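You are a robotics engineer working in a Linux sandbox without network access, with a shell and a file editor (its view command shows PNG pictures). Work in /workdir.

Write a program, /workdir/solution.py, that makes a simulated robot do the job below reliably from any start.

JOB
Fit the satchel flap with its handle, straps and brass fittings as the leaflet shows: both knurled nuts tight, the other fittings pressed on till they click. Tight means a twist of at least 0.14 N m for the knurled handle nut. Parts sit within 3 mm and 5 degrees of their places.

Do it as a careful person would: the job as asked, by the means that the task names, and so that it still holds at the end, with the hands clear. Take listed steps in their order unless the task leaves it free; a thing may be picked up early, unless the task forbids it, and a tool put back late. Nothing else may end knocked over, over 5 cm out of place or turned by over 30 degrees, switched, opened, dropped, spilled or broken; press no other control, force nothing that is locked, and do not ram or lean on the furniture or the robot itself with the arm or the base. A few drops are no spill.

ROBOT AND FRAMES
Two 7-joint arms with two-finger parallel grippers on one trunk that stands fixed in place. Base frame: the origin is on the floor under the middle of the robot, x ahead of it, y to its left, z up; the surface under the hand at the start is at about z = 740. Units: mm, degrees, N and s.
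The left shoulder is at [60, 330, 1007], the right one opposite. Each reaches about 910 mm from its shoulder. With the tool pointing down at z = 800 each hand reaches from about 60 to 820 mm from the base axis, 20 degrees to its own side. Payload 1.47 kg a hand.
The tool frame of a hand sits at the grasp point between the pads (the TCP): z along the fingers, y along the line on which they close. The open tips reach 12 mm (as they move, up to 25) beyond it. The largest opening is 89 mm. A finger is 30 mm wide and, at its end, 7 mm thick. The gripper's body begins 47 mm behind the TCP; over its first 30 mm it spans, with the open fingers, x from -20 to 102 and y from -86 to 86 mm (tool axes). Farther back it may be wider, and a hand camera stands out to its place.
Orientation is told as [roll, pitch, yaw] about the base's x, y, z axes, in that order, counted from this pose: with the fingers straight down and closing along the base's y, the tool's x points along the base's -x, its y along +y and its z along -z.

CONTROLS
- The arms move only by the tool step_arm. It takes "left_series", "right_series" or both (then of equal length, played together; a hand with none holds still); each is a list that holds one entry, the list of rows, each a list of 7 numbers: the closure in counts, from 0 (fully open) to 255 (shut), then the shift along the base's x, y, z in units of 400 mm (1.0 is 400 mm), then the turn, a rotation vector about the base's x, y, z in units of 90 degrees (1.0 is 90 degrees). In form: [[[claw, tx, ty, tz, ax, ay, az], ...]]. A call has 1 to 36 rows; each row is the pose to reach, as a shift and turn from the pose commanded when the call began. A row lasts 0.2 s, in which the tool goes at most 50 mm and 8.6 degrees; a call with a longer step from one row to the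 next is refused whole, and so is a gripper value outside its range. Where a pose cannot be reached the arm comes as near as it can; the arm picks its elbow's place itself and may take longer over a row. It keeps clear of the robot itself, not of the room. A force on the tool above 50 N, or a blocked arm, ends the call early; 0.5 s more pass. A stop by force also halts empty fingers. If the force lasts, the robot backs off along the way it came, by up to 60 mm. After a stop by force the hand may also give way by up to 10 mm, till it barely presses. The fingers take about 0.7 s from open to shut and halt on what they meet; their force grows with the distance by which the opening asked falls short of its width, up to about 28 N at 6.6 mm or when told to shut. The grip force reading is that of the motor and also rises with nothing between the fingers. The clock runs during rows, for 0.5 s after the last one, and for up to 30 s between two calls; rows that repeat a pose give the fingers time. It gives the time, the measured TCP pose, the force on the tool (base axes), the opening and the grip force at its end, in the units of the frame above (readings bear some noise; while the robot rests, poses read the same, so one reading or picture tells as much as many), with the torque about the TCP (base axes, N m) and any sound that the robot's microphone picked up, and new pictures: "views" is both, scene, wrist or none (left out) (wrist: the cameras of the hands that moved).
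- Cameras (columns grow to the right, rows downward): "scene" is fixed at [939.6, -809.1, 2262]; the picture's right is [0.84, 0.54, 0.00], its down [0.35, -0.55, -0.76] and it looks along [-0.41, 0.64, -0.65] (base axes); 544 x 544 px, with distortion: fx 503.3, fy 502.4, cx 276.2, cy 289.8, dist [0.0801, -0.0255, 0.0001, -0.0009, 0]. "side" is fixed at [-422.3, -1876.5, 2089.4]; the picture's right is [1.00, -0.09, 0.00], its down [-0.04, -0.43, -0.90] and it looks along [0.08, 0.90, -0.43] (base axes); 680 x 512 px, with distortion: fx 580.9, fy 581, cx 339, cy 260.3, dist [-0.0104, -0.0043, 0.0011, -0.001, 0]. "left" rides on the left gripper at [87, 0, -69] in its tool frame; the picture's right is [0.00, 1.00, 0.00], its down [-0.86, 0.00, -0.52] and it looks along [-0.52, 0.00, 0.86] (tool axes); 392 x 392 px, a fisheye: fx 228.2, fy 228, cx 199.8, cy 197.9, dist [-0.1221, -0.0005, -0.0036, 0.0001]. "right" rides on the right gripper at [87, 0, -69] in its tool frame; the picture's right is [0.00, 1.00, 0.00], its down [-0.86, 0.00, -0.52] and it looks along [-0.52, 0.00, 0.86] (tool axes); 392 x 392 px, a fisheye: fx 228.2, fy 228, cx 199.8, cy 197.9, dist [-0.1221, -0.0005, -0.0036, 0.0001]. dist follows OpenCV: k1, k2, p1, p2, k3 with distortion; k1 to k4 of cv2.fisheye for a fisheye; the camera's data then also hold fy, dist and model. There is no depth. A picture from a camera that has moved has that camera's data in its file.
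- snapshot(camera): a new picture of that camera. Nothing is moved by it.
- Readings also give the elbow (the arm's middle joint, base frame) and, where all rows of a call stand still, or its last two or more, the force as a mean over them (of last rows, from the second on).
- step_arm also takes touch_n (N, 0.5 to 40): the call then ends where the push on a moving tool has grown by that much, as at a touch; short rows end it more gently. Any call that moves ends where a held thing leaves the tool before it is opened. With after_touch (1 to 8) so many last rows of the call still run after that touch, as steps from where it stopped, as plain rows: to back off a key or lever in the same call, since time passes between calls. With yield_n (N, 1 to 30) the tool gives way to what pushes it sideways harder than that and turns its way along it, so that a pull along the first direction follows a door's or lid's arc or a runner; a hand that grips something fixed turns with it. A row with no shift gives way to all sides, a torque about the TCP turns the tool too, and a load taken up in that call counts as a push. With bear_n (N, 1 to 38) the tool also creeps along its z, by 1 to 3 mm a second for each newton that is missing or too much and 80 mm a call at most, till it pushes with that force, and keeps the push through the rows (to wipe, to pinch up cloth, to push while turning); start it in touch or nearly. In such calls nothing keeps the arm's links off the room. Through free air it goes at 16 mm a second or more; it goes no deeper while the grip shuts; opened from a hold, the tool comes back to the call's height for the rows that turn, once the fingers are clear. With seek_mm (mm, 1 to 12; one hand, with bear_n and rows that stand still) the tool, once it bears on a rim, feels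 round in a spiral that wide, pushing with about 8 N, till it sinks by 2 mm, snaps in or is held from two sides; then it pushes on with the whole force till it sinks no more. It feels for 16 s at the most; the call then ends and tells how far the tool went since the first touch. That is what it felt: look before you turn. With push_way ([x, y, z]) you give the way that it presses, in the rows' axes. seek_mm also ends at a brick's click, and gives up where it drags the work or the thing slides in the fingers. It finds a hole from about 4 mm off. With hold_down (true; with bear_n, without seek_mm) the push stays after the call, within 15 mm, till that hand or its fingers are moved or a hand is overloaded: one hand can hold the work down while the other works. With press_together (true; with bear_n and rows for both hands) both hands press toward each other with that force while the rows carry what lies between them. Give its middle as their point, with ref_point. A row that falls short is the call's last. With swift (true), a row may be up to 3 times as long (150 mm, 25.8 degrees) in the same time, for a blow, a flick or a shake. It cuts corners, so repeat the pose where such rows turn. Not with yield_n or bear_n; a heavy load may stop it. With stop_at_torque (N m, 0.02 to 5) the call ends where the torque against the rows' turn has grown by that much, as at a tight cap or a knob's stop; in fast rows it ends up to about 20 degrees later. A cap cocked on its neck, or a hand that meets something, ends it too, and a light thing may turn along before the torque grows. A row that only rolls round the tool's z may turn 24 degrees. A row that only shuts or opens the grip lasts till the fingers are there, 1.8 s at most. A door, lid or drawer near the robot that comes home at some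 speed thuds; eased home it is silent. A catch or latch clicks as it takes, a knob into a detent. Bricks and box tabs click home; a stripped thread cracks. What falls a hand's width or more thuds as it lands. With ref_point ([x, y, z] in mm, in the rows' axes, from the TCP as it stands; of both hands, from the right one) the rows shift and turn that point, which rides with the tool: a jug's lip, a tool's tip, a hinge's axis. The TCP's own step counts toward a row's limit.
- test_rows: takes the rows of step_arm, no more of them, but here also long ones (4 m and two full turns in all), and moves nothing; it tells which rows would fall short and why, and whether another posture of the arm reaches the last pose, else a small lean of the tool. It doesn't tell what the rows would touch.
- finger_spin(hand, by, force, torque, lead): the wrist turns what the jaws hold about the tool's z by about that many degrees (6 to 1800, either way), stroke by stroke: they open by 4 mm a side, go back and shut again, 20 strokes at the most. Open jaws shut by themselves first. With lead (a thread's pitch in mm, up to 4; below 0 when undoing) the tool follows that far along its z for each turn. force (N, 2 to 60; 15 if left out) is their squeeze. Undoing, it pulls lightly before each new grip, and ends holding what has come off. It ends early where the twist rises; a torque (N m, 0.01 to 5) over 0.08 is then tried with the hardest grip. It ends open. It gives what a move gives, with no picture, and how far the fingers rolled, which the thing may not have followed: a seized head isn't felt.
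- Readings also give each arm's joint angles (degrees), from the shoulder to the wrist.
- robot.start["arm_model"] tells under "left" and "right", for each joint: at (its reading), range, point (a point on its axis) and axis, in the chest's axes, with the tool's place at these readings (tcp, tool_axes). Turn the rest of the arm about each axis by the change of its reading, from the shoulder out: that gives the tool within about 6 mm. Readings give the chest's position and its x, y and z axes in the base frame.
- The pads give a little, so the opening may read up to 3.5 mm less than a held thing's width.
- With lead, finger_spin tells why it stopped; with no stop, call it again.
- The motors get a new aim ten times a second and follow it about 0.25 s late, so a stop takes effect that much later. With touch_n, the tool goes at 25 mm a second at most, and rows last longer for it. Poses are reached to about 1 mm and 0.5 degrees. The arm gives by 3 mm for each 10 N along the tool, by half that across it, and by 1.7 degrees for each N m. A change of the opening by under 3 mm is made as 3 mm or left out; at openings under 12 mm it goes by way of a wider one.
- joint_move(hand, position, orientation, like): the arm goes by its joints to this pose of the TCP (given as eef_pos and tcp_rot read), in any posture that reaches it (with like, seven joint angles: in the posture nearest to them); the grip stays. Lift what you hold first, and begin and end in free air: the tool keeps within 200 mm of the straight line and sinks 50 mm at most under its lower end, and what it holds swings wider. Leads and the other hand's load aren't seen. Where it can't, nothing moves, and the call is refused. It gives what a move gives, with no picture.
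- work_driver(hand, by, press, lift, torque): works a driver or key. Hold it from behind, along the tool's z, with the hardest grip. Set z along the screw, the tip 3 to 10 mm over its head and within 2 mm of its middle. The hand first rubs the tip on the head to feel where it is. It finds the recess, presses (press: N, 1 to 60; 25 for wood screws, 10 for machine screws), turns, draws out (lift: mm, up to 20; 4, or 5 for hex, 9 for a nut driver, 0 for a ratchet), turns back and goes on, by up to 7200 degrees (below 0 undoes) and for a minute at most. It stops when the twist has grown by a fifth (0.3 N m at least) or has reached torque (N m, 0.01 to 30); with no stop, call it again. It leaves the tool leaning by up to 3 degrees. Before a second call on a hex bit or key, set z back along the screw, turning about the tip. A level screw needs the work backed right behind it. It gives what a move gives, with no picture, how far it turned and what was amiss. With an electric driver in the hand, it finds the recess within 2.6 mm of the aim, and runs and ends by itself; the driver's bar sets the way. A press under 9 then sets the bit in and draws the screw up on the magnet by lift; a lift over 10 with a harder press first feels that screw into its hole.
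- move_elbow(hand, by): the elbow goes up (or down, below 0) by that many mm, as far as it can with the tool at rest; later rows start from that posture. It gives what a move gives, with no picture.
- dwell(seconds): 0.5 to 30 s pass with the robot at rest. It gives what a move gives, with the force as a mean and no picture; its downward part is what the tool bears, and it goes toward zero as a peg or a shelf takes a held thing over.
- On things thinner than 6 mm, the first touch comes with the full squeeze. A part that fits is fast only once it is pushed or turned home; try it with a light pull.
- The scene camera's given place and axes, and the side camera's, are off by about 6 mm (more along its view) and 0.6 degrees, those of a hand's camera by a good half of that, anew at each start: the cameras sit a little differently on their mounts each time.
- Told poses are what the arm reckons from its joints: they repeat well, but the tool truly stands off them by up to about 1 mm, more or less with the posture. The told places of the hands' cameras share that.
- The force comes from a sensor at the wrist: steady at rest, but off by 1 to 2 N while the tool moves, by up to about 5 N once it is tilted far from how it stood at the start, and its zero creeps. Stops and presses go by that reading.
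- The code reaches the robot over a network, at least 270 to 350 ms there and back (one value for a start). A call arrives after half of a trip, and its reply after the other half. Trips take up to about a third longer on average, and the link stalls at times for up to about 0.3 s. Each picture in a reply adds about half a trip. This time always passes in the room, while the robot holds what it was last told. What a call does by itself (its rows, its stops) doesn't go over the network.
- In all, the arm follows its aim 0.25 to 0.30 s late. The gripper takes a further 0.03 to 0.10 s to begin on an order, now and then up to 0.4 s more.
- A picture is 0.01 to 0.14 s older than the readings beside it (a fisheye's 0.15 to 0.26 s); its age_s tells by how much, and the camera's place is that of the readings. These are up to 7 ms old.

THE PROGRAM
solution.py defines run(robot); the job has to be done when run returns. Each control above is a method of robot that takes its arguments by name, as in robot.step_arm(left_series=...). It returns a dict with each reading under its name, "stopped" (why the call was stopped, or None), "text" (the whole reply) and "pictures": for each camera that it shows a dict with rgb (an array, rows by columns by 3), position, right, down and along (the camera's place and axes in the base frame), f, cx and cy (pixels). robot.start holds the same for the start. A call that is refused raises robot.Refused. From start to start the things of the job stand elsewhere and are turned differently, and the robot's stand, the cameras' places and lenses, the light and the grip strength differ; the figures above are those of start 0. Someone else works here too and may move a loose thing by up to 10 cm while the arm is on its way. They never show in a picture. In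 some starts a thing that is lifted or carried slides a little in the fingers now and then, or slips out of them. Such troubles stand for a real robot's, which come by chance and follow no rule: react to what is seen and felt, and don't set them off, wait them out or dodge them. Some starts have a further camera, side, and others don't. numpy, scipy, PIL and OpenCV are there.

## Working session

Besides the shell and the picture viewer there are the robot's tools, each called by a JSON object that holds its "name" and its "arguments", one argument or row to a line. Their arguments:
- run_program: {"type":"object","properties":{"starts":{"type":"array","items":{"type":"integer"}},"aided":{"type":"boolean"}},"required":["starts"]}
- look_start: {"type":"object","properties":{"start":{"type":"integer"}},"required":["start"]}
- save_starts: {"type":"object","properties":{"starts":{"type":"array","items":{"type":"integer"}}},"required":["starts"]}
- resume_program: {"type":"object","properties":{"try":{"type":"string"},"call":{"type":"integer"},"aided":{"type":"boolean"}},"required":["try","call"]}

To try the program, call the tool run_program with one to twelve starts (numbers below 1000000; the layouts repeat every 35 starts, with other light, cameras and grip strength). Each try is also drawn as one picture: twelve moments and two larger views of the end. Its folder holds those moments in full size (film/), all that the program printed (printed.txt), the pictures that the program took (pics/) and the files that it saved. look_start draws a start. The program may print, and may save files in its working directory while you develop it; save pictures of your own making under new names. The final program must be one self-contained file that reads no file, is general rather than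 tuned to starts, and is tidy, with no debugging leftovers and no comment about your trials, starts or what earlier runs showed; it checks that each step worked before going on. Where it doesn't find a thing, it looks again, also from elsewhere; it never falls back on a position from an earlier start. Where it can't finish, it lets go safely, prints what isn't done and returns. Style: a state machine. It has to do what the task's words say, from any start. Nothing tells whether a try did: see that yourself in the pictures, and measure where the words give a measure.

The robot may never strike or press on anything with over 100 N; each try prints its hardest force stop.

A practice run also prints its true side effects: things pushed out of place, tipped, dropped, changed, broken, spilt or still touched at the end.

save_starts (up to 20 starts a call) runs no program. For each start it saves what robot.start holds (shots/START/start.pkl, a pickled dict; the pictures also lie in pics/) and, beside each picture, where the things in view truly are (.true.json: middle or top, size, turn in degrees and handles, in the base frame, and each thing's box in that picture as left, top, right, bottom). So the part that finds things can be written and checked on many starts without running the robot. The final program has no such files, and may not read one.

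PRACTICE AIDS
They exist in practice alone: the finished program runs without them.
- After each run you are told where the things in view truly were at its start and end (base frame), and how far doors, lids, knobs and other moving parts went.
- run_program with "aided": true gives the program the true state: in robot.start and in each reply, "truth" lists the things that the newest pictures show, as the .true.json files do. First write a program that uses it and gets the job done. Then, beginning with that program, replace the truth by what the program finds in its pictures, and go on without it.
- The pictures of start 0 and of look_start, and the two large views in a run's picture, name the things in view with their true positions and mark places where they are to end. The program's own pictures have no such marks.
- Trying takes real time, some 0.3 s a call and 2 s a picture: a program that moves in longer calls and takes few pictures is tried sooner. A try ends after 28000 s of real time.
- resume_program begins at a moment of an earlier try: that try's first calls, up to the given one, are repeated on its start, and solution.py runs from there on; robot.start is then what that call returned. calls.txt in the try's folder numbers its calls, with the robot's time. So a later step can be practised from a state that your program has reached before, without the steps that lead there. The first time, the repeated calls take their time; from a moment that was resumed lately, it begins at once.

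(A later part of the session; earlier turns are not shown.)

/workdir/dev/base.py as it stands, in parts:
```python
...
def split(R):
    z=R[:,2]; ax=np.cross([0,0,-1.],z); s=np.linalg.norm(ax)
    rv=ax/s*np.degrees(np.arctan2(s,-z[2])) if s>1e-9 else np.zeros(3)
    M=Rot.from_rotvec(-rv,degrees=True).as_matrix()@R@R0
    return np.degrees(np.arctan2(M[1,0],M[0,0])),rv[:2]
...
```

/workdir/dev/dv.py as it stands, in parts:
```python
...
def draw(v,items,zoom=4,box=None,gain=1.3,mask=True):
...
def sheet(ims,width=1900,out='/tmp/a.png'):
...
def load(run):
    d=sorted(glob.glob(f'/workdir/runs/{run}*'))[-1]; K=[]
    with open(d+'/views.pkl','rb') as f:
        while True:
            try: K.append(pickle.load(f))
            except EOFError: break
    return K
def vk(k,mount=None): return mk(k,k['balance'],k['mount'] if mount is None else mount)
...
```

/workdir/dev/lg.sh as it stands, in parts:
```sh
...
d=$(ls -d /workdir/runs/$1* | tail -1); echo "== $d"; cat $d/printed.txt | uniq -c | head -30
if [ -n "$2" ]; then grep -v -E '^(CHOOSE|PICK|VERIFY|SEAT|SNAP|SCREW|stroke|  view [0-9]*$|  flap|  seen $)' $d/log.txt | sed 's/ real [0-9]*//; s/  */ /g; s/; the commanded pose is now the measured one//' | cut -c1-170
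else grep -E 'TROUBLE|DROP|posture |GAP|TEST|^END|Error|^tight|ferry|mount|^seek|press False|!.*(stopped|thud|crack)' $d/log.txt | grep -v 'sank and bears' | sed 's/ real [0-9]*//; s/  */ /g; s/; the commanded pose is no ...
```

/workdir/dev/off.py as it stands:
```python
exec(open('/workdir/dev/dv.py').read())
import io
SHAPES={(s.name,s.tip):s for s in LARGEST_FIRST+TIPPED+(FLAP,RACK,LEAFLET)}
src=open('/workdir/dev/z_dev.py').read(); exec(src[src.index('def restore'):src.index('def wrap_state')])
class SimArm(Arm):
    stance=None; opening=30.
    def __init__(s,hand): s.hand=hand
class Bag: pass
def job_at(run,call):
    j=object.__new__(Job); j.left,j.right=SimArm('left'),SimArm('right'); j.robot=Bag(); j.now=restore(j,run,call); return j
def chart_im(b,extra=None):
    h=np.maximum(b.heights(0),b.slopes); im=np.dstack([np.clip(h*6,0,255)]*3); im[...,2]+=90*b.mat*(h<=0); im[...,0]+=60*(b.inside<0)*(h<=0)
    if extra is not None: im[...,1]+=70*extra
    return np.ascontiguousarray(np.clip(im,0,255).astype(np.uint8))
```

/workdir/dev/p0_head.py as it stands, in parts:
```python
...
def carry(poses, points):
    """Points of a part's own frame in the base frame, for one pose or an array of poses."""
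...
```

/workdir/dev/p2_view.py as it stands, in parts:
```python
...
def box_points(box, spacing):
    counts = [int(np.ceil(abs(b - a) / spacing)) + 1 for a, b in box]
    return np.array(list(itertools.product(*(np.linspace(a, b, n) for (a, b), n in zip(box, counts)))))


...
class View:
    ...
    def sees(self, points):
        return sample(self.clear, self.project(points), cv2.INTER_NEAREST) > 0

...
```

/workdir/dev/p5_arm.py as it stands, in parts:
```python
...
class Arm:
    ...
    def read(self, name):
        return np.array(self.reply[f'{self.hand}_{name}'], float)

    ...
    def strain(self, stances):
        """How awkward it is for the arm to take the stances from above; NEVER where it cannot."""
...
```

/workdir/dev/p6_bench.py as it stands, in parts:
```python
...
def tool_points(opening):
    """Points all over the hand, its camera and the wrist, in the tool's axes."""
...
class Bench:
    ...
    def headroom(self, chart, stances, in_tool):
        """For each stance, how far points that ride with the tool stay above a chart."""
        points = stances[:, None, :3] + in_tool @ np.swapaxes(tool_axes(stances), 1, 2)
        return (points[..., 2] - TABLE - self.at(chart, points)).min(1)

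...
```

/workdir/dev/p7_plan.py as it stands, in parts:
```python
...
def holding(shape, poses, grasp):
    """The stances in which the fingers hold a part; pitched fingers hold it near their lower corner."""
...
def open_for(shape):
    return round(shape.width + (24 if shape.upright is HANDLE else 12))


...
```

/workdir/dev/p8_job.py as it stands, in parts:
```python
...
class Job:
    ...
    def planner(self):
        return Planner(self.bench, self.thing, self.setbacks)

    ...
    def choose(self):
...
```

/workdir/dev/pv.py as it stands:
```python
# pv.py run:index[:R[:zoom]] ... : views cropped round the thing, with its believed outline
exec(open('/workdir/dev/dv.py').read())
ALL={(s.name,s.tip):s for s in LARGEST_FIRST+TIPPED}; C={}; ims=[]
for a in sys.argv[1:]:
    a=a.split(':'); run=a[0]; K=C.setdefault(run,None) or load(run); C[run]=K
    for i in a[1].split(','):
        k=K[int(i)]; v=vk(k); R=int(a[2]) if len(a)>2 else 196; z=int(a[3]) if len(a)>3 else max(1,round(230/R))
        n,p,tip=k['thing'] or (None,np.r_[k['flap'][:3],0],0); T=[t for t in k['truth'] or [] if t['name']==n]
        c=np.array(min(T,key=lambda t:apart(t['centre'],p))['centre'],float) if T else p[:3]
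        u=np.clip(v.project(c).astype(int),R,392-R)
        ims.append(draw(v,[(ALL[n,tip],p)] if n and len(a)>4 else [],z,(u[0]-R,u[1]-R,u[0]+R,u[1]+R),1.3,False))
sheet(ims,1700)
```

View /tmp/a.png

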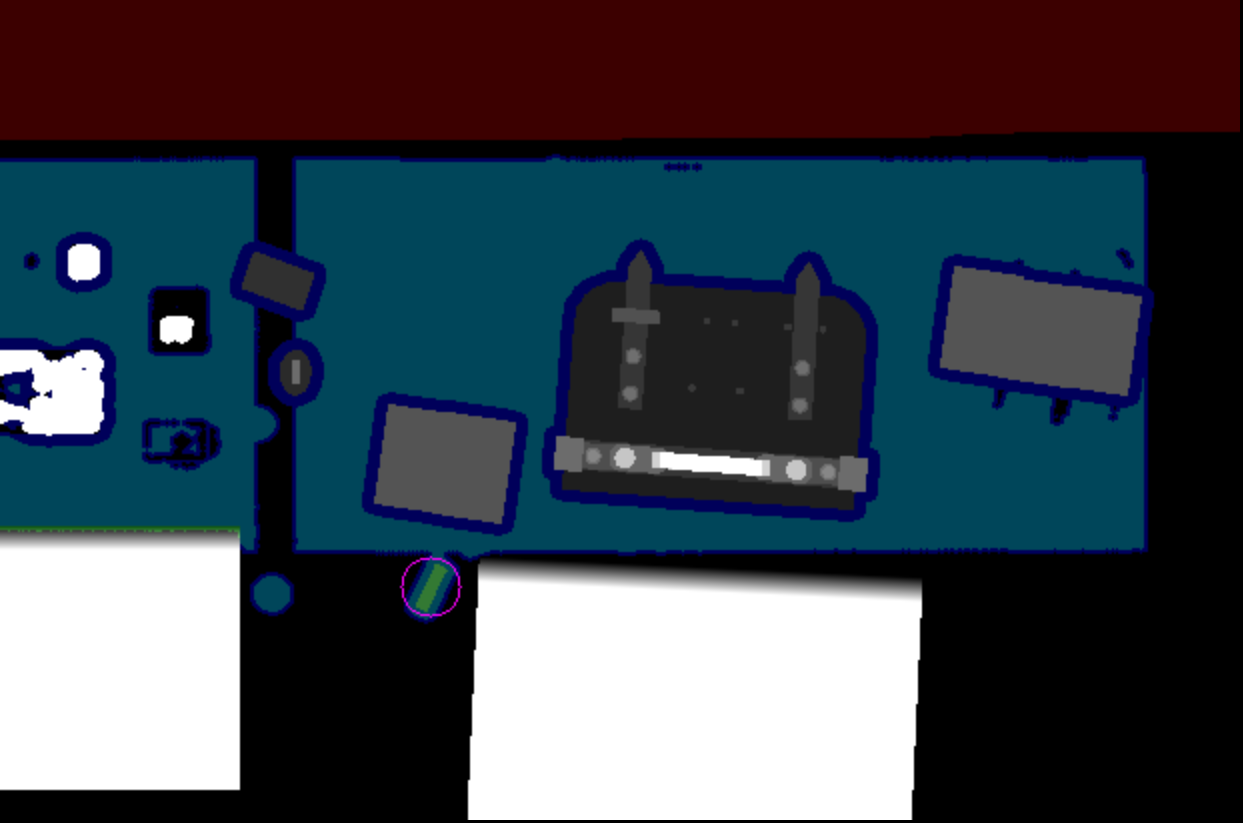

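```bash
cd /workdir && ls shots | tr '\n' ' '; echo; cat dev/t4.py; echo ------; cat /tmp/sm.py; ls runs | tr '\n' ' '
```

```text
0 1 10 11 12 13 14 15 16 17 18 19 2 3 4 5 6 7 8 9 
exec(open('/workdir/dev/dv.py').read())
def bench_of(run):
    K=load(run); n=[i for i,k in enumerate(K) if k['state'] in ('approach','draw_flap')][0]; m=K[n]
    V=[vk(k,m['mount']) for k in K[:n] if k['state']=='survey'][-8:]
    b=Bench(m['flap']); b.find_leaflets(V); V=[b.shade(v) for v in V]; b.find_parts(V,PLACES)
    return b
class R: pass
class SimArm(Arm):
    stance=None; opening=30.
    def __init__(s,hand):
        s.hand=hand; s.side=-1 if hand=='left' else 1; s.shoulder=np.array([60,-330*s.side,1007.])
def cached(run):
    import os
    f=f'/tmp/bench_{run}.pkl'
    if not os.path.exists(f):
        b=bench_of(run); b.loose=[(t.shape.name,t.pose,t.score) for t in b.loose]; pickle.dump(b.__dict__,open(f,'wb'))
    b=object.__new__(Bench); b.__dict__.update(pickle.load(open(f,'rb'))); b.loose=[Thing(SH[n],p,s) for n,p,s in b.loose]
    return b
L,Rt=SimArm('left'),SimArm('right')
def chart_im(b):
    h=np.maximum(b.heights(0),b.slopes); im=np.dstack([np.clip(h*6,0,255)]*3); im[...,2]+=60*b.mat*(h<=0); im[...,0]+=60*(b.inside<0)*(h<=0)
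    return np.ascontiguousarray(np.clip(im,0,255).astype(np.uint8))
------
exec(open('/workdir/dev/t4.py').read())
L.most_cramp=Rt.most_cramp=80.
for run in ('033_start5',):
    t=time.time(); b=bench_of(run); print(run,len(b.loose),round(time.time()-t))
    for place in PLACES:
        th=[t for t in b.loose if t.shape.upright is place.shape]
        if not th: print('missing',place.shape.name); continue
        th=min(th,key=lambda t:apart(t.pose,L.shoulder)); t=time.time()
        p=Planner(b,th,0); m=p.move((L,Rt),b.pose_of(place))
        print(place.shape.name, th.pose.round(), th.stray, m and (round(m.cost),m.arm.hand,np.round(m.grasp),m.goal.round(),m.ferry is not None), round(time.time()-t,1))
        b.loose.remove(th); b.fitted.append(place)
002_start0 003_start0 004_start5 005_start5 006_start5 007_start5 008_start5 009_start5 010_start5 011_start5 012_start5 013_start5 014_start5 015_start5 016_start0 016_start11 016_start7 016_start9 017_start1 017_start10 017_start11 017_start18 017_start7 017_start9 018_start18 019_start18 020_start18 021_start5 022_start5 023_start5 024_start5 025_start5 026_start5 027_start4 027_start5 028_start0 028_start1 028_start5 028_start9 029_start11 029_start18 029_start2 029_start5 029_start7 029_start9 030_start4 031_start4 032_start4 033_start11 033_start18 033_start2 033_start5 033_start7 033_start9 035_start2 035_start3 035_start4 035_start5 035_start7 035_start9 036_start10 036_start12 036_start13 036_start14 036_start15 036_start16 036_start6 036_start8 
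```

```bash
cd /workdir && ls shots/6 shots/6/pics; python3 - <<'E'
import json,glob,numpy as np
for s in range(20):
    T={}
    for f in glob.glob(f'/workdir/shots/{s}/**/*.true.json',recursive=True):
        d=json.load(open(f)); d=d if isinstance(d,list) else d.get('things',d)
        for t in d: T[(t['name'],tuple(np.round(t['centre'][:2])))]=t
    L=[t for t in T.values() if 'leaflet' in t['name']]
    F=[t for t in T.values() if 'flap' in t['name']]
    print(s,'flap',[np.round(t['centre'][:2]).tolist() for t in F],'leaf',[(np.round(t['centre'][:2]).tolist(),t['yaw']) for t in L])
    print('    ',[(t['name'].split()[-1],np.round(t['centre'][:2]).astype(int).tolist(),t['yaw']) for t in T.values() if t['centre'][0]>700 and any(w in t['name'] for w in ('keeper','cap','nut','lock','frame','tab','strap','bar','handle'))])
E
```

```text
shots/6:
pics
start.pkl

shots/6/pics:
000_left.json
000_left.png
000_left.true.json
000_right.json
000_right.png
000_right.true.json
000_scene.json
000_scene.png
000_scene.true.json
000_side.json
000_side.png
000_side.true.json
0 flap [[705.0, 327.0]] leaf []
     [('strap', [724, 688], -117.0), ('tab', [772, 74], 15.0), ('tab', [787, 16], 15.0)]
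1 flap [[648.0, 294.0]] leaf []
     [('tab', [716, 63], 8.0), ('tab', [724, 3], 8.0), ('nut', [877, -52], -97.0)]
2 flap [[572.0, 201.0]] leaf []
     []
3 flap [[662.0, 236.0]] leaf []
     []
4 flap [[620.0, 268.0]] leaf []
     []
5 flap [[546.0, 278.0]] leaf []
     []
6 flap [[589.0, 268.0]] leaf []
     [('keeper', [778, -21], 155.0), ('nut', [782, -179], 36.0), ('keeper', [725, 38], -71.0)]
7 flap [[590.0, 276.0]] leaf []
     [('tab', [828, 106], 2.0), ('tab', [831, 46], 2.0), ('nut', [725, 140], 22.0), ('keeper', [857, -36], 44.0)]
8 flap [[653.0, 233.0]] leaf []
     [('tab', [712, 28], -21.0), ('keeper', [767, -144], -168.0)]
9 flap [[414.0, 229.0]] leaf []
     []
10 flap [[579.0, 222.0]] leaf []
     [('keeper', [718, 107], 76.0), ('lock', [791, -206], -41.0)]
11 flap [[713.0, 347.0]] leaf []
     [('bar', [718, 584], 15.0), ('strap', [703, 643], -75.0), ('keeper', [831, 160], -60.0), ('nut', [726, -93], -67.0)]
12 flap [[545.0, 197.0]] leaf []
     []
13 flap [[641.0, 277.0]] leaf []
     [('bar', [719, 486], 0.0), ('strap', [720, 546], -90.0), ('strap', [719, 606], -90.0), ('tab', [701, 64], 5.0), ('tab', [706, 4], 5.0), ('nut', [732, -73], -151.0)]
14 flap [[663.0, 241.0]] leaf []
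     [('keeper', [774, -144], 33.0), ('keeper', [811, 20], -54.0)]
15 flap [[643.0, 236.0]] leaf []
     [('keeper', [759, 32], 81.0), ('cap', [757, -162], 146.0)]
16 flap [[671.0, 287.0]] leaf []
     [('tab', [742, 82], 5.0), ('tab', [747, 22], 5.0), ('nut', [869, -37], 148.0), ('nut', [758, -98], -165.0)]
17 flap [[649.0, 210.0]] leaf []
     [('nut', [772, -182], -156.0)]
18 flap [[662.0, 231.0]] leaf []
     [('tab', [720, 27], -29.0), ('keeper', [884, -67], 26.0), ('cap', [763, -122], 2.0)]
19 flap [[598.0, 273.0]] leaf []
     [('keeper', [762, -86], 77.0)]
```

```bash
cd /workdir && cat > /tmp/o3.py <<'E'
exec(open('/workdir/dev/off.py').read())
j=job_at('036_start6',628); j.choose(); p=j.planner(); t=j.thing
def best(shape,pose,skews,rolls,cross=False):
    out=NEVER
    for arm in (j.left,j.right):
      for pitch in (0,10,20,28,35,42,49,55):
        for roll in rolls:
          sides=np.array([s+k for s in (shape.sides if not cross else (90,270)) for k in skews])
          st=holding(shape,pose,Grasp(sides,pitch,0,roll)); op=(58 if cross else open_for(shape))+(8 if len(skews)>1 else 0)
          c=arm.strain(st); l=j.bench.headroom(j.bench.slopes,st,tool_points(op))
          out=min(out,(c+NEVER*(l<0)+np.clip(25-l,0,None)).min())
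    return out
for name,kw in (('plain',dict(skews=(0,),rolls=(0,))),('skew',dict(skews=(-20,0,20),rolls=(0,))),('roll',dict(skews=(0,),rolls=(-10,0,10))),('cross',dict(skews=(0,),rolls=(0,),cross=True))):
    print(name, best(KEEPER,t.pose,**kw))
    for x in (740,780,820,860,890):
        print('  ',x,[ ''.join('#' if best(KEEPER,np.array([x,y,740,yaw]),**kw)>=NEVER else '.' for yaw in range(0,180,15)) for y in (0,-20,-50,-90,-130,-160,-180)])
E
time python3 /tmp/o3.py
```

```text
plain 1000000.0
   740 ['.......##...', '............', '............', '............', '............', '..###.......', '.#####......']
   780 ['......######', '......#####.', '......###...', '......##....', '....####....', '########....', '########...#']
   820 ['####.#######', '#....#######', '.....######.', '....######..', '..#######...', '#########...', '#########.##']
   860 ['############', '##..########', '....########', '...########.', '.#########..', '##########..', '############']
   890 ['############', '############', '#.##########', '..##########', '.##########.', '###########.', '############']
skew 32.204150067859956
   740 ['............', '............', '............', '............', '............', '...#........', '.####.......']
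   780 ['###....#####', '.......###..', '.......#....', '............', '.....##.....', '.######.....', '#######.....']
   820 ['###.########', '......######', '......####..', '......##....', '...#####....', '.#######....', '#########..#']
   860 ['############', '.....#######', '.....#####..', '....#####...', '...######...', '.########...', '############']
   890 ['############', '############', '..##########', '....######..', '..########..', '.########.#.', '############']
roll 1000000.0
   740 ['............', '............', '............', '............', '............', '............', '..####......']
   780 ['.......####.', '.......###..', '.......#....', '............', '............', '..#####.....', '########...#']
   820 ['####.#######', '......######', '......####..', '......###...', '.....####...', '#########...', '#########.##']
   860 ['############', '#...########', '.....######.', '....######..', '..########..', '#########...', '############']
   890 ['############', '############', '#.##########', '...########.', '..#########.', '##########..', '############']
cross 0.07157650230948394
   740 ['.####.......', '.##.........', '............', '............', '............', '.......####.', '....########']
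   780 ['##########..', '######......', '####........', '##..........', '##........##', '##....######', '############']
   820 ['############', '########...#', '######.....#', '####......##', '###....#####', '###..#######', '############']
   860 ['############', '#########.##', '######....##', '#####....###', '####...#####', '####.#######', '############']
   890 ['############', '############', '#######.####', '######..####', '#####..#####', '############', '############']
real	0m37.848s
user	0m37.953s
sys	0m0.063s
```

```bash
cd /workdir && grep -n -E 'DROP|TROUBLE|view [0-9]+ true|move|seen \[|grip' runs/036_start14/log.txt | sed -n 1,60p | cut -c1-190
```

```text
23:  view 14 true [0.3 0.7] z 754.0 754.0 yaw -6.0 173.9 tilt 0
24:  seen [(0, [613.0, 459.0, 754.0, 174.0], np.float64(0.38)), (0, [613.0, 459.0, 754.0, 174.0], np.float64(0.38))]
25:  move 1 left 180.0 0.0 0.0 0.0  [732. 246. 745. 454.] [612.9 459.4 754.  173.9] J [  2.  28. -17.]
27:  grip 28.1 [ 0.6 -0.2 -0.2 -0.  -0.1  0.1]
30:   TROUBLE Trouble('the part slipped out of the fingers')
33:  view 15 true [38.2  0.4] z 740.0 760.7 yaw -6.0 173.9 tilt 6
35:  view 16 true [38.2  0.4] z 740.0 760.7 yaw -6.0 173.9 tilt 6
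36:  seen [(0, [522.0, 460.0, 761.0, -184.0], np.float64(0.35)), (0, [553.0, 465.0, 740.0, 176.0], np.float64(0.41)), (0, [554.0, 460.0, 754.0, 176.0], np.float64(0.39))]
38:  view 17 true [1.1 0. ] z 740.0 754.0 yaw -6.0 176.3 tilt 6
39:  seen [(0, [558.0, 459.0, 754.0, -186.0], np.float64(0.22)), (0, [554.0, 458.0, 740.0, 173.0], np.float64(0.25)), (0, [565.0, 459.0, 754.0, 174.0], np.float64(0.24))]
40:  view 18 true [-9.8  1.4] z 740.0 754.0 yaw -6.0 173.6 tilt 6
41:  seen [(0, [567.0, 459.0, 754.0, -186.0], np.float64(0.25)), (0, [553.0, 459.0, 740.0, 174.0], np.float64(0.26)), (0, [567.0, 459.0, 754.0, 174.0], np.float64(0.25))]
42:  move 4 left 180.0 0.0 13.0 0.0 ferry0 tip0 [506. 405. 740. 100.] [ 566.8  458.6  754.  -186.2] J [  1.  21. -16.]
44:  grip 28.1 [ 0.   0.1  0.6 -0.2  0.1 -0. ]
48:  view 19 true [-2.5 12. ] z 740.0 740.0 yaw -80.0 100.0 tilt 0
49:  seen [(0, [504.0, 412.0, 740.0, 100.0], np.float64(0.25)), (0, [484.0, 523.0, 740.0, 100.0], np.float64(0.25)), (0, [503.0, 417.0, 740.0, 100.0], np.float64(0.38)), (0, [486.0, 521.0, 7
50:  view 20 true [0.2 0.4] z 740.0 740.0 yaw -80.0 100.1 tilt 0
51:  seen [(0, [503.0, 417.0, 740.0, 100.0], np.float64(0.37)), (0, [488.0, 499.0, 740.0, 100.0], np.float64(0.22)), (0, [485.0, 525.0, 754.0, 100.0], np.float64(0.21))]
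52:  move 7 left 0.0 0.0 0.0 0.0  [732. 246. 745. 274.] [502.9 416.6 740.  100.1] J [ 14.  10. -25.]
54:  grip 28.1 [ 0.3  0.4  0.2 -0.   0.1  0.1]
56:  view 21 true [ 0.5 -0.2] z 771.0 772.1 yaw 94.0 -86.2 tilt 0
62:  view 22 true [ 0.1 -0. ] z 745.0 744.9 yaw 94.0 -86.2 tilt 0
67:  view 23 true [-1.5 -0.3] z 754.0 754.0 yaw 0.0 0.5 tilt 0
69:  move 2 left 0.0 0.0 0.0 0.0  [740. 131. 749. 274.] [695.9  13.4 754.  360.4] J [25. 57.  3.]
71:  grip 23.9 [ 0.2  0.1  0.2  0.   0.2 -0.1]
73:  view 24 true [0.2 0.5] z 770.0 770.3 yaw -86.0 -86.0 tilt 0
79:  view 25 true [-0.5  0.3] z 749.0 749.3 yaw -86.0 -86.1 tilt 0
84:  view 26 true [-1.9  0.2] z 754.0 754.0 yaw 0.0 -0.5 tilt 0
86:  move 12 left 0.0 10.0 0.0 0.0  [725. 360. 749. 454.] [696.8 -46.9 754.  360.6] J [32. 54.  1.]
88:  grip 23.9 [ 0.3  0.4  0.3 -0.   0.1 -0.1]
89:   DROP ring tab 82 [ 130.    5.   24. -240.]
92:  view 27 true [ -5.9 -52.3] z 740.0 764.0 yaw 17.0 34.1 tilt 0
93:  seen [(0, [671.0, 59.0, 740.0, 17.0], np.float64(0.55)), (0, [673.0, 62.0, 754.0, 18.0], np.float64(0.53))]
95:  view 28 true [-1.6 -3. ] z 740.0 754.0 yaw 17.0 17.6 tilt 0
96:  seen [(0, [680.0, 62.0, 754.0, 17.0], np.float64(0.46)), (0, [671.0, 59.0, 740.0, 17.0], np.float64(0.56)), (0, [680.0, 62.0, 754.0, 17.0], np.float64(0.46))]
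97:  view 29 true [-0.4  0.1] z 740.0 740.0 yaw 17.0 17.4 tilt 0
98:  seen [(0, [671.0, 59.0, 740.0, 18.0], np.float64(0.54)), (0, [671.0, 59.0, 740.0, 18.0], np.float64(0.54)), (0, [679.0, 61.0, 754.0, 17.0], np.float64(0.42))]
99:  move 143 left 0.0 0.0 0.0 0.0 ferry0 tip0 [562.  27. 740. 340.] [671.1  59.3 740.   17.6] J [26. 45. -2.]
101:  grip 0.0 [ 0.1 -0.1 -0.2  0.3 -0.2 -0. ]
102:   TROUBLE Trouble('the fingers did not close on the ring tab')
105:  view 30 true [-0.1 -0.3] z 740.0 740.0 yaw 17.0 17.6 tilt 0
106:  seen [(0, [672.0, 60.0, 740.0, 17.0], np.float64(0.54)), (0, [672.0, 60.0, 740.0, 17.0], np.float64(0.54)), (0, [673.0, 60.0, 754.0, 18.0], np.float64(0.51))]
108:  view 31 true [-1.6 -0.7] z 740.0 754.0 yaw 17.0 17.6 tilt 0
109:  seen [(0, [679.0, 61.0, 754.0, 17.0], np.float64(0.45)), (0, [671.0, 59.0, 740.0, 18.0], np.float64(0.56)), (0, [679.0, 61.0, 754.0, 17.0], np.float64(0.45))]
110:  view 32 true [ 0.2 -0.3] z 740.0 740.0 yaw 17.0 17.7 tilt 0
111:  seen [(0, [671.0, 59.0, 740.0, 17.0], np.float64(0.56)), (0, [671.0, 59.0, 740.0, 17.0], np.float64(0.56)), (0, [678.0, 61.0, 754.0, 17.0], np.float64(0.42))]
112:  move 143 left 0.0 0.0 0.0 0.0 ferry0 tip0 [562.  41. 740.  20.] [670.9  59.  740.   17.3] J [26. 45. -2.]
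114:  grip 0.0 [-0.1 -0.   0.1 -0.1  0.1  0.3]
115:   TROUBLE Trouble('the fingers did not close on the ring tab')
118:  view 33 true [0.1 0. ] z 740.0 740.0 yaw 17.0 17.3 tilt 0
119:  seen [(0, [672.0, 60.0, 740.0, 18.0], np.float64(0.54)), (0, [672.0, 60.0, 740.0, 17.0], np.float64(0.54)), (0, [672.0, 60.0, 754.0, 18.0], np.float64(0.52))]
121:  view 34 true [-1.3 -0.7] z 740.0 754.0 yaw 17.0 17.6 tilt 0
122:  seen [(0, [679.0, 62.0, 754.0, 17.0], np.float64(0.42)), (0, [671.0, 59.0, 740.0, 17.0], np.float64(0.56)), (0, [679.0, 62.0, 754.0, 17.0], np.float64(0.42))]
123:  view 35 true [-0.  -0.1] z 740.0 740.0 yaw 17.0 17.2 tilt 0
124:  seen [(0, [671.0, 59.0, 740.0, 18.0], np.float64(0.55)), (0, [671.0, 59.0, 740.0, 18.0], np.float64(0.55)), (0, [679.0, 62.0, 754.0, 17.0], np.float64(0.42))]
125:  move 141 left 0.0 0.0 0.0 0.0 ferry0 tip0 [534.  69. 740. 320.] [670.9  59.5 740.   17.7] J [26. 45. -2.]
127:  grip 0.0 [ 0.2  0.1 -0.5  0.1 -0.  -0.1]
128:   TROUBLE Trouble('the fingers did not close on the ring tab')
151:  view 50 true [-0.6  0.4] z 740.0 754.0 yaw 17.0 17.4 tilt 0
152:  seen [(0, [678.0, 61.0, 754.0, 17.0], np.float64(0.44)), (0, [671.0, 59.0, 740.0, 17.0], np.float64(0.55)), (0, [679.0, 61.0, 754.0, 17.0], np.float64(0.48))]
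```

```bash
cd /workdir && python3 dev/pv.py 036_start14:26,28,29,14,16,17:150:2
```

```text
(no output)
```

View /tmp/a.png

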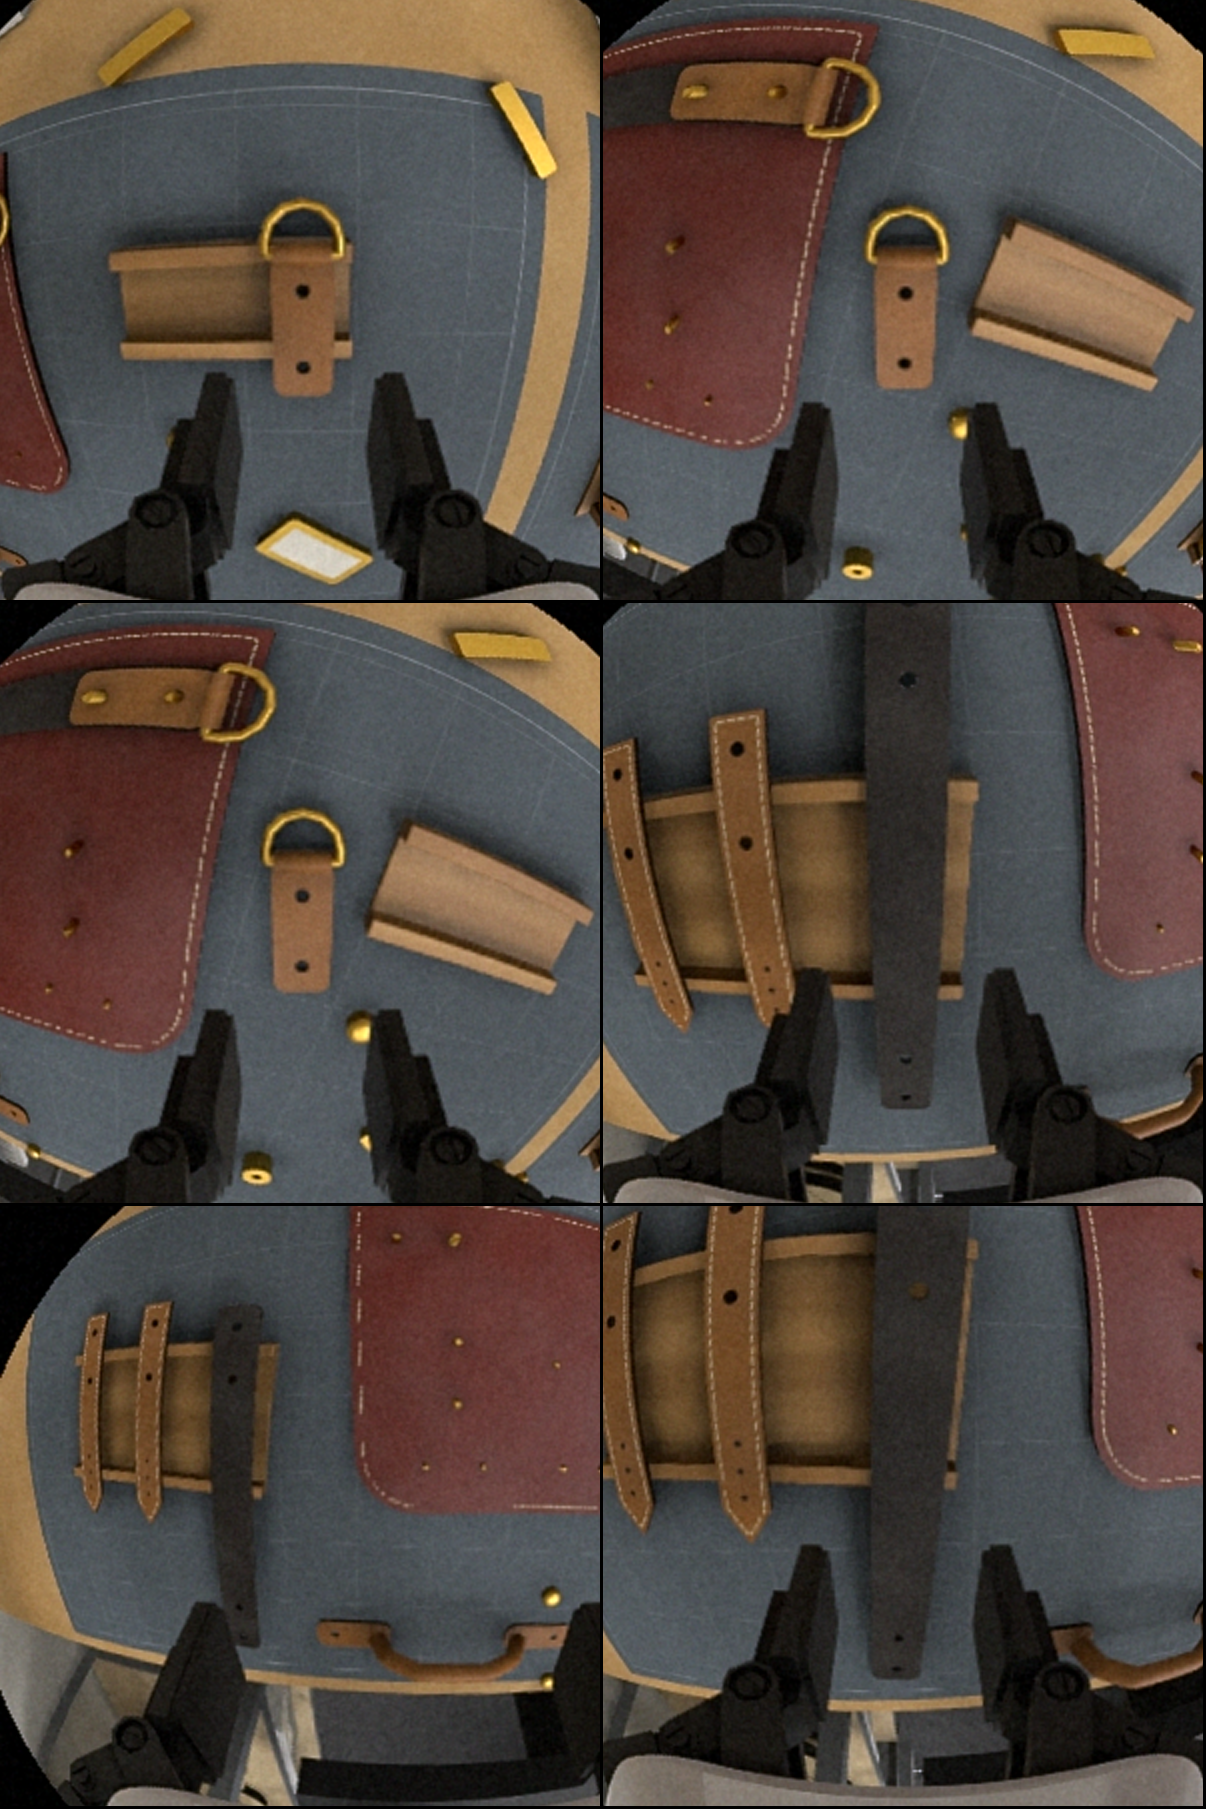

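```bash
cd /workdir && for s in 12 15 16; do echo == $s; grep -E 'DROP|TROUBLE|view [0-9]+ true|move|seen \[|grip|^SURVEY' runs/036_start$s/log.txt | sed 's/np.float64//g; s/\.0//g' | sed -n 4,26p | cut -c1-170; done
```

```text
== 12
  move 1 left 0 0 0 0  [614. 186. 745. 261.] [438.2 434.7 754.   14.9] J [ 29.  -4. -44.]
  grip 28 [ 0.5  0.1  0.4 -0.   0.1  0. ]
   DROP handle bar 26 [-113.  -61.   22. -301.]
  view 15 true [-20.7  32.8] z 745 763.3 yaw -23 -39.3 tilt 19
  view 16 true [-20.7  32.8] z 745 763.3 yaw -23 -39.3 tilt 19
  view 17 true [-20.7  32.8] z 745 763.3 yaw -23 -39.3 tilt 19
  seen [(0, [488, 364, 740, 157], (0.26)), (0, [381, 387, 740, 160], (0.27)), (0, [417, 384, 754, 158], (0.29)), (0, [502, 369, 754, 157], (0.23)), (0, [480, 353, 747, 15
  view 18 true [-0.3 -3.9] z 745 747 yaw -23 -22.9 tilt 19
  move 4 left 0 0 64 0 ferry0 tip0 [595. 488. 740.  60.] [479.4 349.1 747.  -23.1] J [ 10.  13. -10.]
  grip 27.5 [ 0.3  0.   0.6 -0.1 -0.1 -0.1]
  view 19 true [-0.   2.1] z 740 740 yaw 60 60 tilt 0
  seen [(0, [595, 489, 740, 60], (0.26)), (0, [658, 597, 740, 60], (0.22)), (0, [595, 489, 740, 60], (0.25))]
  move 5 left 0 0 0 0  [614. 186. 745. 261.] [594.8 489.1 740.   59.8] J [  6.  29. -26.]
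  grip 28 [ 0.3 -0.1  0.1 -0.  -0.1 -0. ]
   TROUBLE Trouble('the part slipped out of the fingers')
  view 20 true [-6.5 54.6] z 745 772 yaw -96 -98.5 tilt 0
  view 21 true [0.4 0.6] z 745 747 yaw -96 -95.7 tilt 0
   TROUBLE Trouble('the handle bar is not where it was')
  view 22 true [0.4 0.6] z 745 747 yaw -96 -95.7 tilt 0
  seen [(0, [607, 248, 747, -96], (0.27)), (0, [607, 249, 747, 84], (0.26))]
  view 23 true [0.  0.5] z 745 747 yaw -96 -95.8 tilt 0
   TROUBLE Trouble('the handle bar is not where it was')
SURVEY call 70 t 215 real 363 handle bar
== 15
  move 1 left 0 0 0 0  [713. 234. 745. 268.] [535.8 441.5 754.    0.5] J [  5.  14. -19.]
  grip 27.9 [-0.3 -0.6 -0.2 -0.1  0.   0.1]
   DROP handle bar 27 [-138.  -72.   22. -296.]
  view 15 true [-22.4  33.1] z 745 762.1 yaw -12 -27.7 tilt 11
  view 16 true [-22.4  33.1] z 745 762.1 yaw -12 -27.7 tilt 11
  seen [(0, [554, 418, 740, 167], (0.25)), (0, [554, 411, 754, 167], (0.27))]
  view 17 true [-0.5  0.2] z 745 754 yaw -12 -13.1 tilt 11
   TROUBLE Trouble('the handle bar is not where it was')
  view 18 true [-0.5  0.2] z 745 754 yaw -12 -13.1 tilt 11
  view 19 true [-0.5  0.2] z 745 754 yaw -12 -13.1 tilt 11
  seen [(0, [554, 411, 754, -13], (0.24)), (0, [554, 411, 754, 168], (0.23))]
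  view 20 true [-0.   0.4] z 745 754 yaw -12 -12.2 tilt 11
  move 4 left 0 0 0 0 ferry0 tip0 [536. 441. 754.   0.] [553.7 411.1 754.  -11.9] J [  3.  16. -13.]
  grip 0 [-0.  -0.4  1.2 -0.1  0.  -0. ]
   TROUBLE Trouble('the fingers did not close on the handle bar')
  view 21 true [ -3.7 -20.1] z 745 754 yaw -18 -11.9 tilt 5
  view 22 true [ -3.7 -20.1] z 745 754 yaw -18 -11.9 tilt 5
  view 23 true [ -3.7 -20.1] z 745 754 yaw -18 -11.9 tilt 5
  seen [(0, [507, 421, 740, 161], (0.22)), (0, [454, 410, 740, 173], (0.27)), (0, [495, 435, 754, 161], (0.22))]
  view 24 true [ 54.5 -43.7] z 745 754 yaw -18 -19.5 tilt 5
   TROUBLE Trouble('the handle bar is not where it was')
SURVEY call 58 t 192 real 357 handle bar
  view 39 true [-0.6 -7.6] z 745 754 yaw -18 166.8 tilt 5
== 16
  move 1 left 0 0 0 0  [740. 280. 745. 444.] [648.  499.6 754.   12. ] J [  5.  38. -27.]
  grip 28.1 [-0.3 -0.8 -0.6  0.2 -0.3 -0.1]
   DROP handle bar 28 [   0.   70.   32. -180.]
  view 15 true [-16.6   2.7] z 745 772.3 yaw 85 84.4 tilt 0
   TROUBLE Trouble('the handle bar does not sit at its place')
  view 16 true [-16.6   2.7] z 745 772.3 yaw 85 84.4 tilt 0
  view 17 true [1.  0.5] z 745 747 yaw 85 84.4 tilt 0
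   TROUBLE Trouble('the handle bar is not where it was')
  view 18 true [1.  0.5] z 745 747 yaw 85 84.4 tilt 0
  seen [(0, [722, 281, 747, 84], (0.3)), (0, [722, 281, 747, 84], (0.3))]
  view 19 true [1.1 1. ] z 745 747 yaw 85 84.4 tilt 0
   TROUBLE Trouble('the handle bar is not where it was')
SURVEY call 48 t 158 real 311 handle bar
   TROUBLE Trouble('the handle bar is not where it was')
   TROUBLE Trouble('the handle bar is not where it was')
SURVEY call 91 t 303 real 485 handle bar
  view 56 true [0.7 0.8] z 745 747 yaw 85 84.6 tilt 0
  move 18 left 180 0 0 0 ferry0 tip0 [648. 500. 754. 192.] [722.3 280.2 747.   84.5] J [ 7. 47. -4.]
  grip 28.1 [-0.2  0.5  0.1  0.1 -0.2 -0.1]
  view 57 true [-0.8  0.6] z 754 754 yaw -168 -168 tilt 0
  move 18 left 180 0 0 0  [740. 280. 745. 264.] [647.3 500.6 754.  191.8] J [  5.  38. -27.]
  grip 28.1 [ 0.1  0.3 -0.1 -0.  -0.1 -0.2]
  view 58 true [0.3 0.9] z 771 772 yaw -95 -95.5 tilt 0
```

```bash
cd /workdir && cat > /tmp/b1.py <<'E'
exec(open('/workdir/dev/dv.py').read())
ims=[]
for run,idx in (('036_start12',(15,21,22)),('036_start15',(17,21,22)),('036_start16',(16,17))):
    K=load(run)
    for i in idx:
        v=vk(K[i]); d=v.colours['dark']
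        a=draw(v,[],1,None,1.6,False); b=np.uint8(np.dstack([d[...,0]*255]*3)); c=np.uint8(np.clip(np.dstack([d[...,1]*50+100]*3),0,255))
        ims.append(np.hstack([a[:330],b[:330]]))
sheet(ims,1600)
E
python3 /tmp/b1.py
```

```text
(no output)
```

View /tmp/a.png

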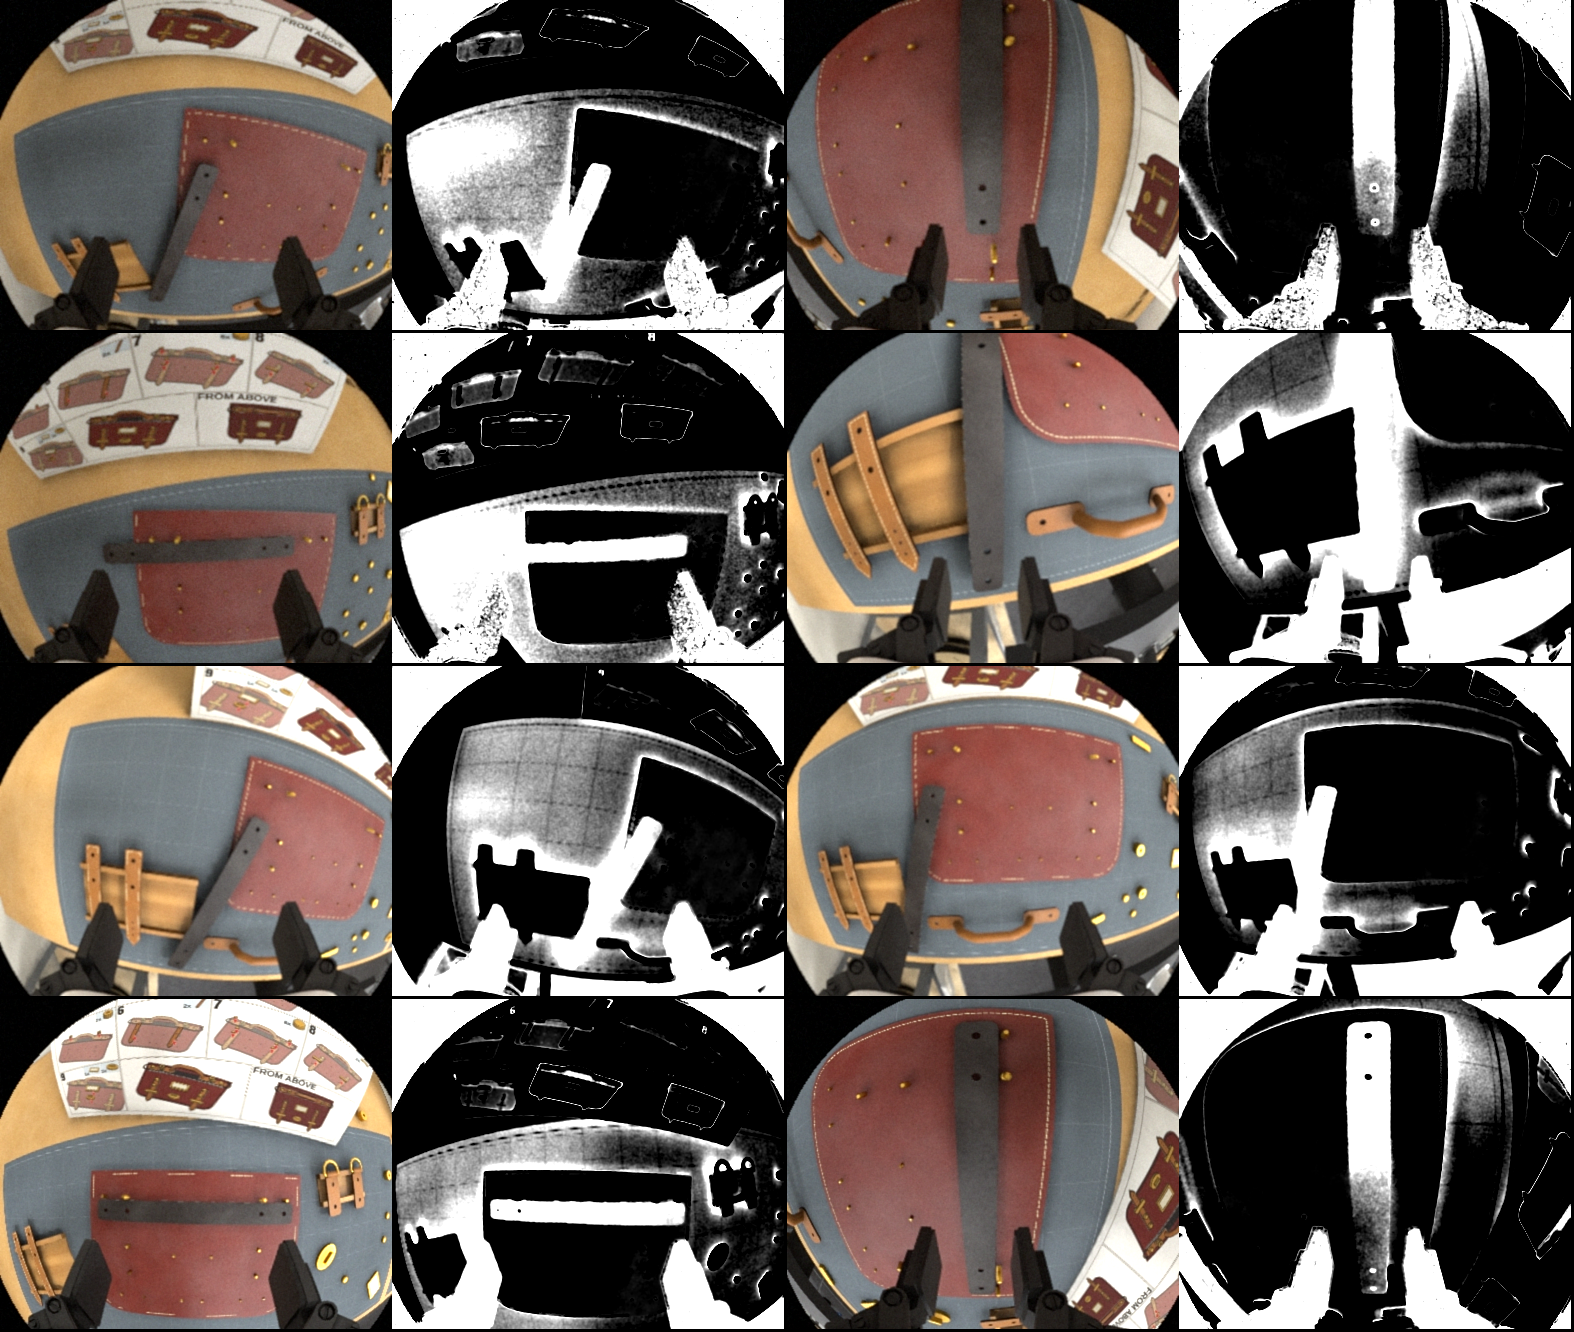

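```bash
cd /workdir && cat > /tmp/b2.py <<'E'
exec(open('/workdir/dev/dv.py').read())
import os
data=[]
for d in sorted(glob.glob('/workdir/runs/03[356]_*')):
    run=os.path.basename(d); K=load(run+'' ) if False else None
    K=[]
    with open(d+'/views.pkl','rb') as f:
        while True:
            try: K.append(pickle.load(f))
            except EOFError: break
    good=[k['mount'] for k in K if k['hand']=='left' and k['mount'].any()]
    if not good: continue
    A=[];M=[]
    for i,k in enumerate(K):
        if k['place']>0 or k['hand']!='left' or k['hold'] is not None: continue
        T=[t for t in k['truth'] or [] if t['name']=='handle bar']
        if not T: continue
        t=T[0]; v=vk(k,good[0]); z=sum(t['foot_top_z'])/2-2; pose=np.r_[t['centre'][:2],z,t['yaw']]
        P=carry(pose,box_points(((-70,70),(-8,8),(4,4)),4)); s=v.sees(P)
        if s.mean()<.8: continue
        tone=np.log(cv2.GaussianBlur(v.rgb,(0,0),0.7)+6); f=np.dstack([tone[...,0]-tone[...,1],tone[...,1]-tone[...,2],tone.mean(2)-np.log(np.median(v.rgb[v.clear>0].mean(1))+6)]).astype(np.float32)
        A.append(np.median(v.at(f,P[s]),0))
        if k['flap'] is not None:
            Q=carry(k['flap'],box_points(((-200,-165),(60,100),(0,0)),8)); s=v.sees(Q)
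            if s.any(): M.append(np.median(v.at(f,Q[s]),0))
        data.append((run,i,{x:k[x] for x in ('pic','tcp','axes','opening','balance','state','flap','leaflets')},good[0],pose,t['tilt']))
    if A: A=np.array(A); M=np.array(M); print(run,len(A),'bar',A.min(0),A.max(0),'mat',M.min(0),M.max(0))
pickle.dump(data,open('/tmp/bars.pkl','wb')); print(len(data))
E
python3 /tmp/b2.py
```

```text
033_start11 9 bar [ 0.04  0.   -0.81] [ 0.14  0.13 -0.15] mat [-0.08 -0.06 -0.28] [-0.07 -0.05  0.08]
033_start18 9 bar [ 0.04  0.01 -0.76] [ 0.13  0.12 -0.46] mat [-0.07 -0.05 -0.36] [-0.02 -0.03 -0.03]
033_start2 6 bar [ 0.04  0.03 -0.8 ] [ 0.08  0.09 -0.5 ] mat [-0.08 -0.03 -0.15] [-0.07 -0.02  0.04]
033_start5 26 bar [ 0.02 -0.   -0.79] [ 0.09  0.07 -0.2 ] mat [-0.08 -0.05 -0.27] [-0.04 -0.03  0.07]
033_start7 7 bar [ 0.03  0.02 -0.73] [ 0.13  0.14 -0.41] mat [-0.08 -0.04  0.09] [-0.07 -0.04  0.31]
033_start9 5 bar [ 0.03  0.03 -0.77] [ 0.09  0.1  -0.49] mat [-0.07 -0.02 -0.36] [ 0.02  0.08 -0.04]
035_start2 6 bar [ 0.04  0.03 -0.79] [ 0.08  0.08 -0.51] mat [-0.08 -0.03 -0.13] [-0.07 -0.02  0.04]
035_start3 9 bar [ 0.04  0.03 -0.75] [ 0.11  0.13 -0.47] mat [-0.08 -0.04 -0.24] [-0.07 -0.02  0.09]
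035_start4 9 bar [ 0.06  0.04 -0.81] [ 0.15  0.16 -0.47] mat [-0.07 -0.03 -0.25] [-0.06 -0.02  0.05]
035_start5 6 bar [ 0.03  0.02 -0.68] [ 0.09  0.07 -0.4 ] mat [-0.08 -0.05 -0.27] [-0.08 -0.04  0.04]
035_start7 12 bar [ 0.03  0.02 -0.73] [ 0.13  0.14 -0.32] mat [-0.08 -0.05  0.08] [ 0.05 -0.01  0.31]
035_start9 5 bar [ 0.03  0.03 -0.77] [ 0.1   0.1  -0.48] mat [-0.07 -0.03 -0.34] [ 0.01  0.05 -0.06]
036_start10 13 bar [ 0.03  0.02 -0.74] [ 0.1   0.1  -0.12] mat [-0.07 -0.04 -0.28] [-0.06 -0.02  0.06]
036_start12 34 bar [ 0.05  0.03 -0.89] [ 0.16  0.14 -0.18] mat [-0.06 -0.03 -0.35] [-0.04  0.01  0.07]
036_start13 15 bar [ 0.03  0.02 -0.78] [ 0.11  0.13 -0.24] mat [ 0.05  0.03 -0.63] [0.25 0.42 0.04]
036_start14 15 bar [ 0.03  0.02 -0.71] [ 0.13  0.15 -0.26] mat [-0.07 -0.05 -0.36] [-0.05 -0.02  0.12]
036_start15 25 bar [ 0.04  0.02 -0.72] [ 0.1   0.09 -0.25] mat [-0.07 -0.03 -0.19] [-0.06 -0.02  0.07]
036_start16 47 bar [ 0.03  0.01 -0.82] [ 0.13  0.12 -0.03] mat [-0.08 -0.04 -0.22] [-0.06 -0.02  0.16]
036_start6 12 bar [ 0.02  0.   -0.62] [ 0.08  0.07 -0.21] mat [-0.09 -0.05 -0.2 ] [-0.06 -0.03  0.08]
036_start8 18 bar [ 0.04  0.04 -0.71] [ 0.15  0.18 -0.17] mat [-0.07 -0.03 -0.19] [-0.06 -0.01  0.13]
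288
```

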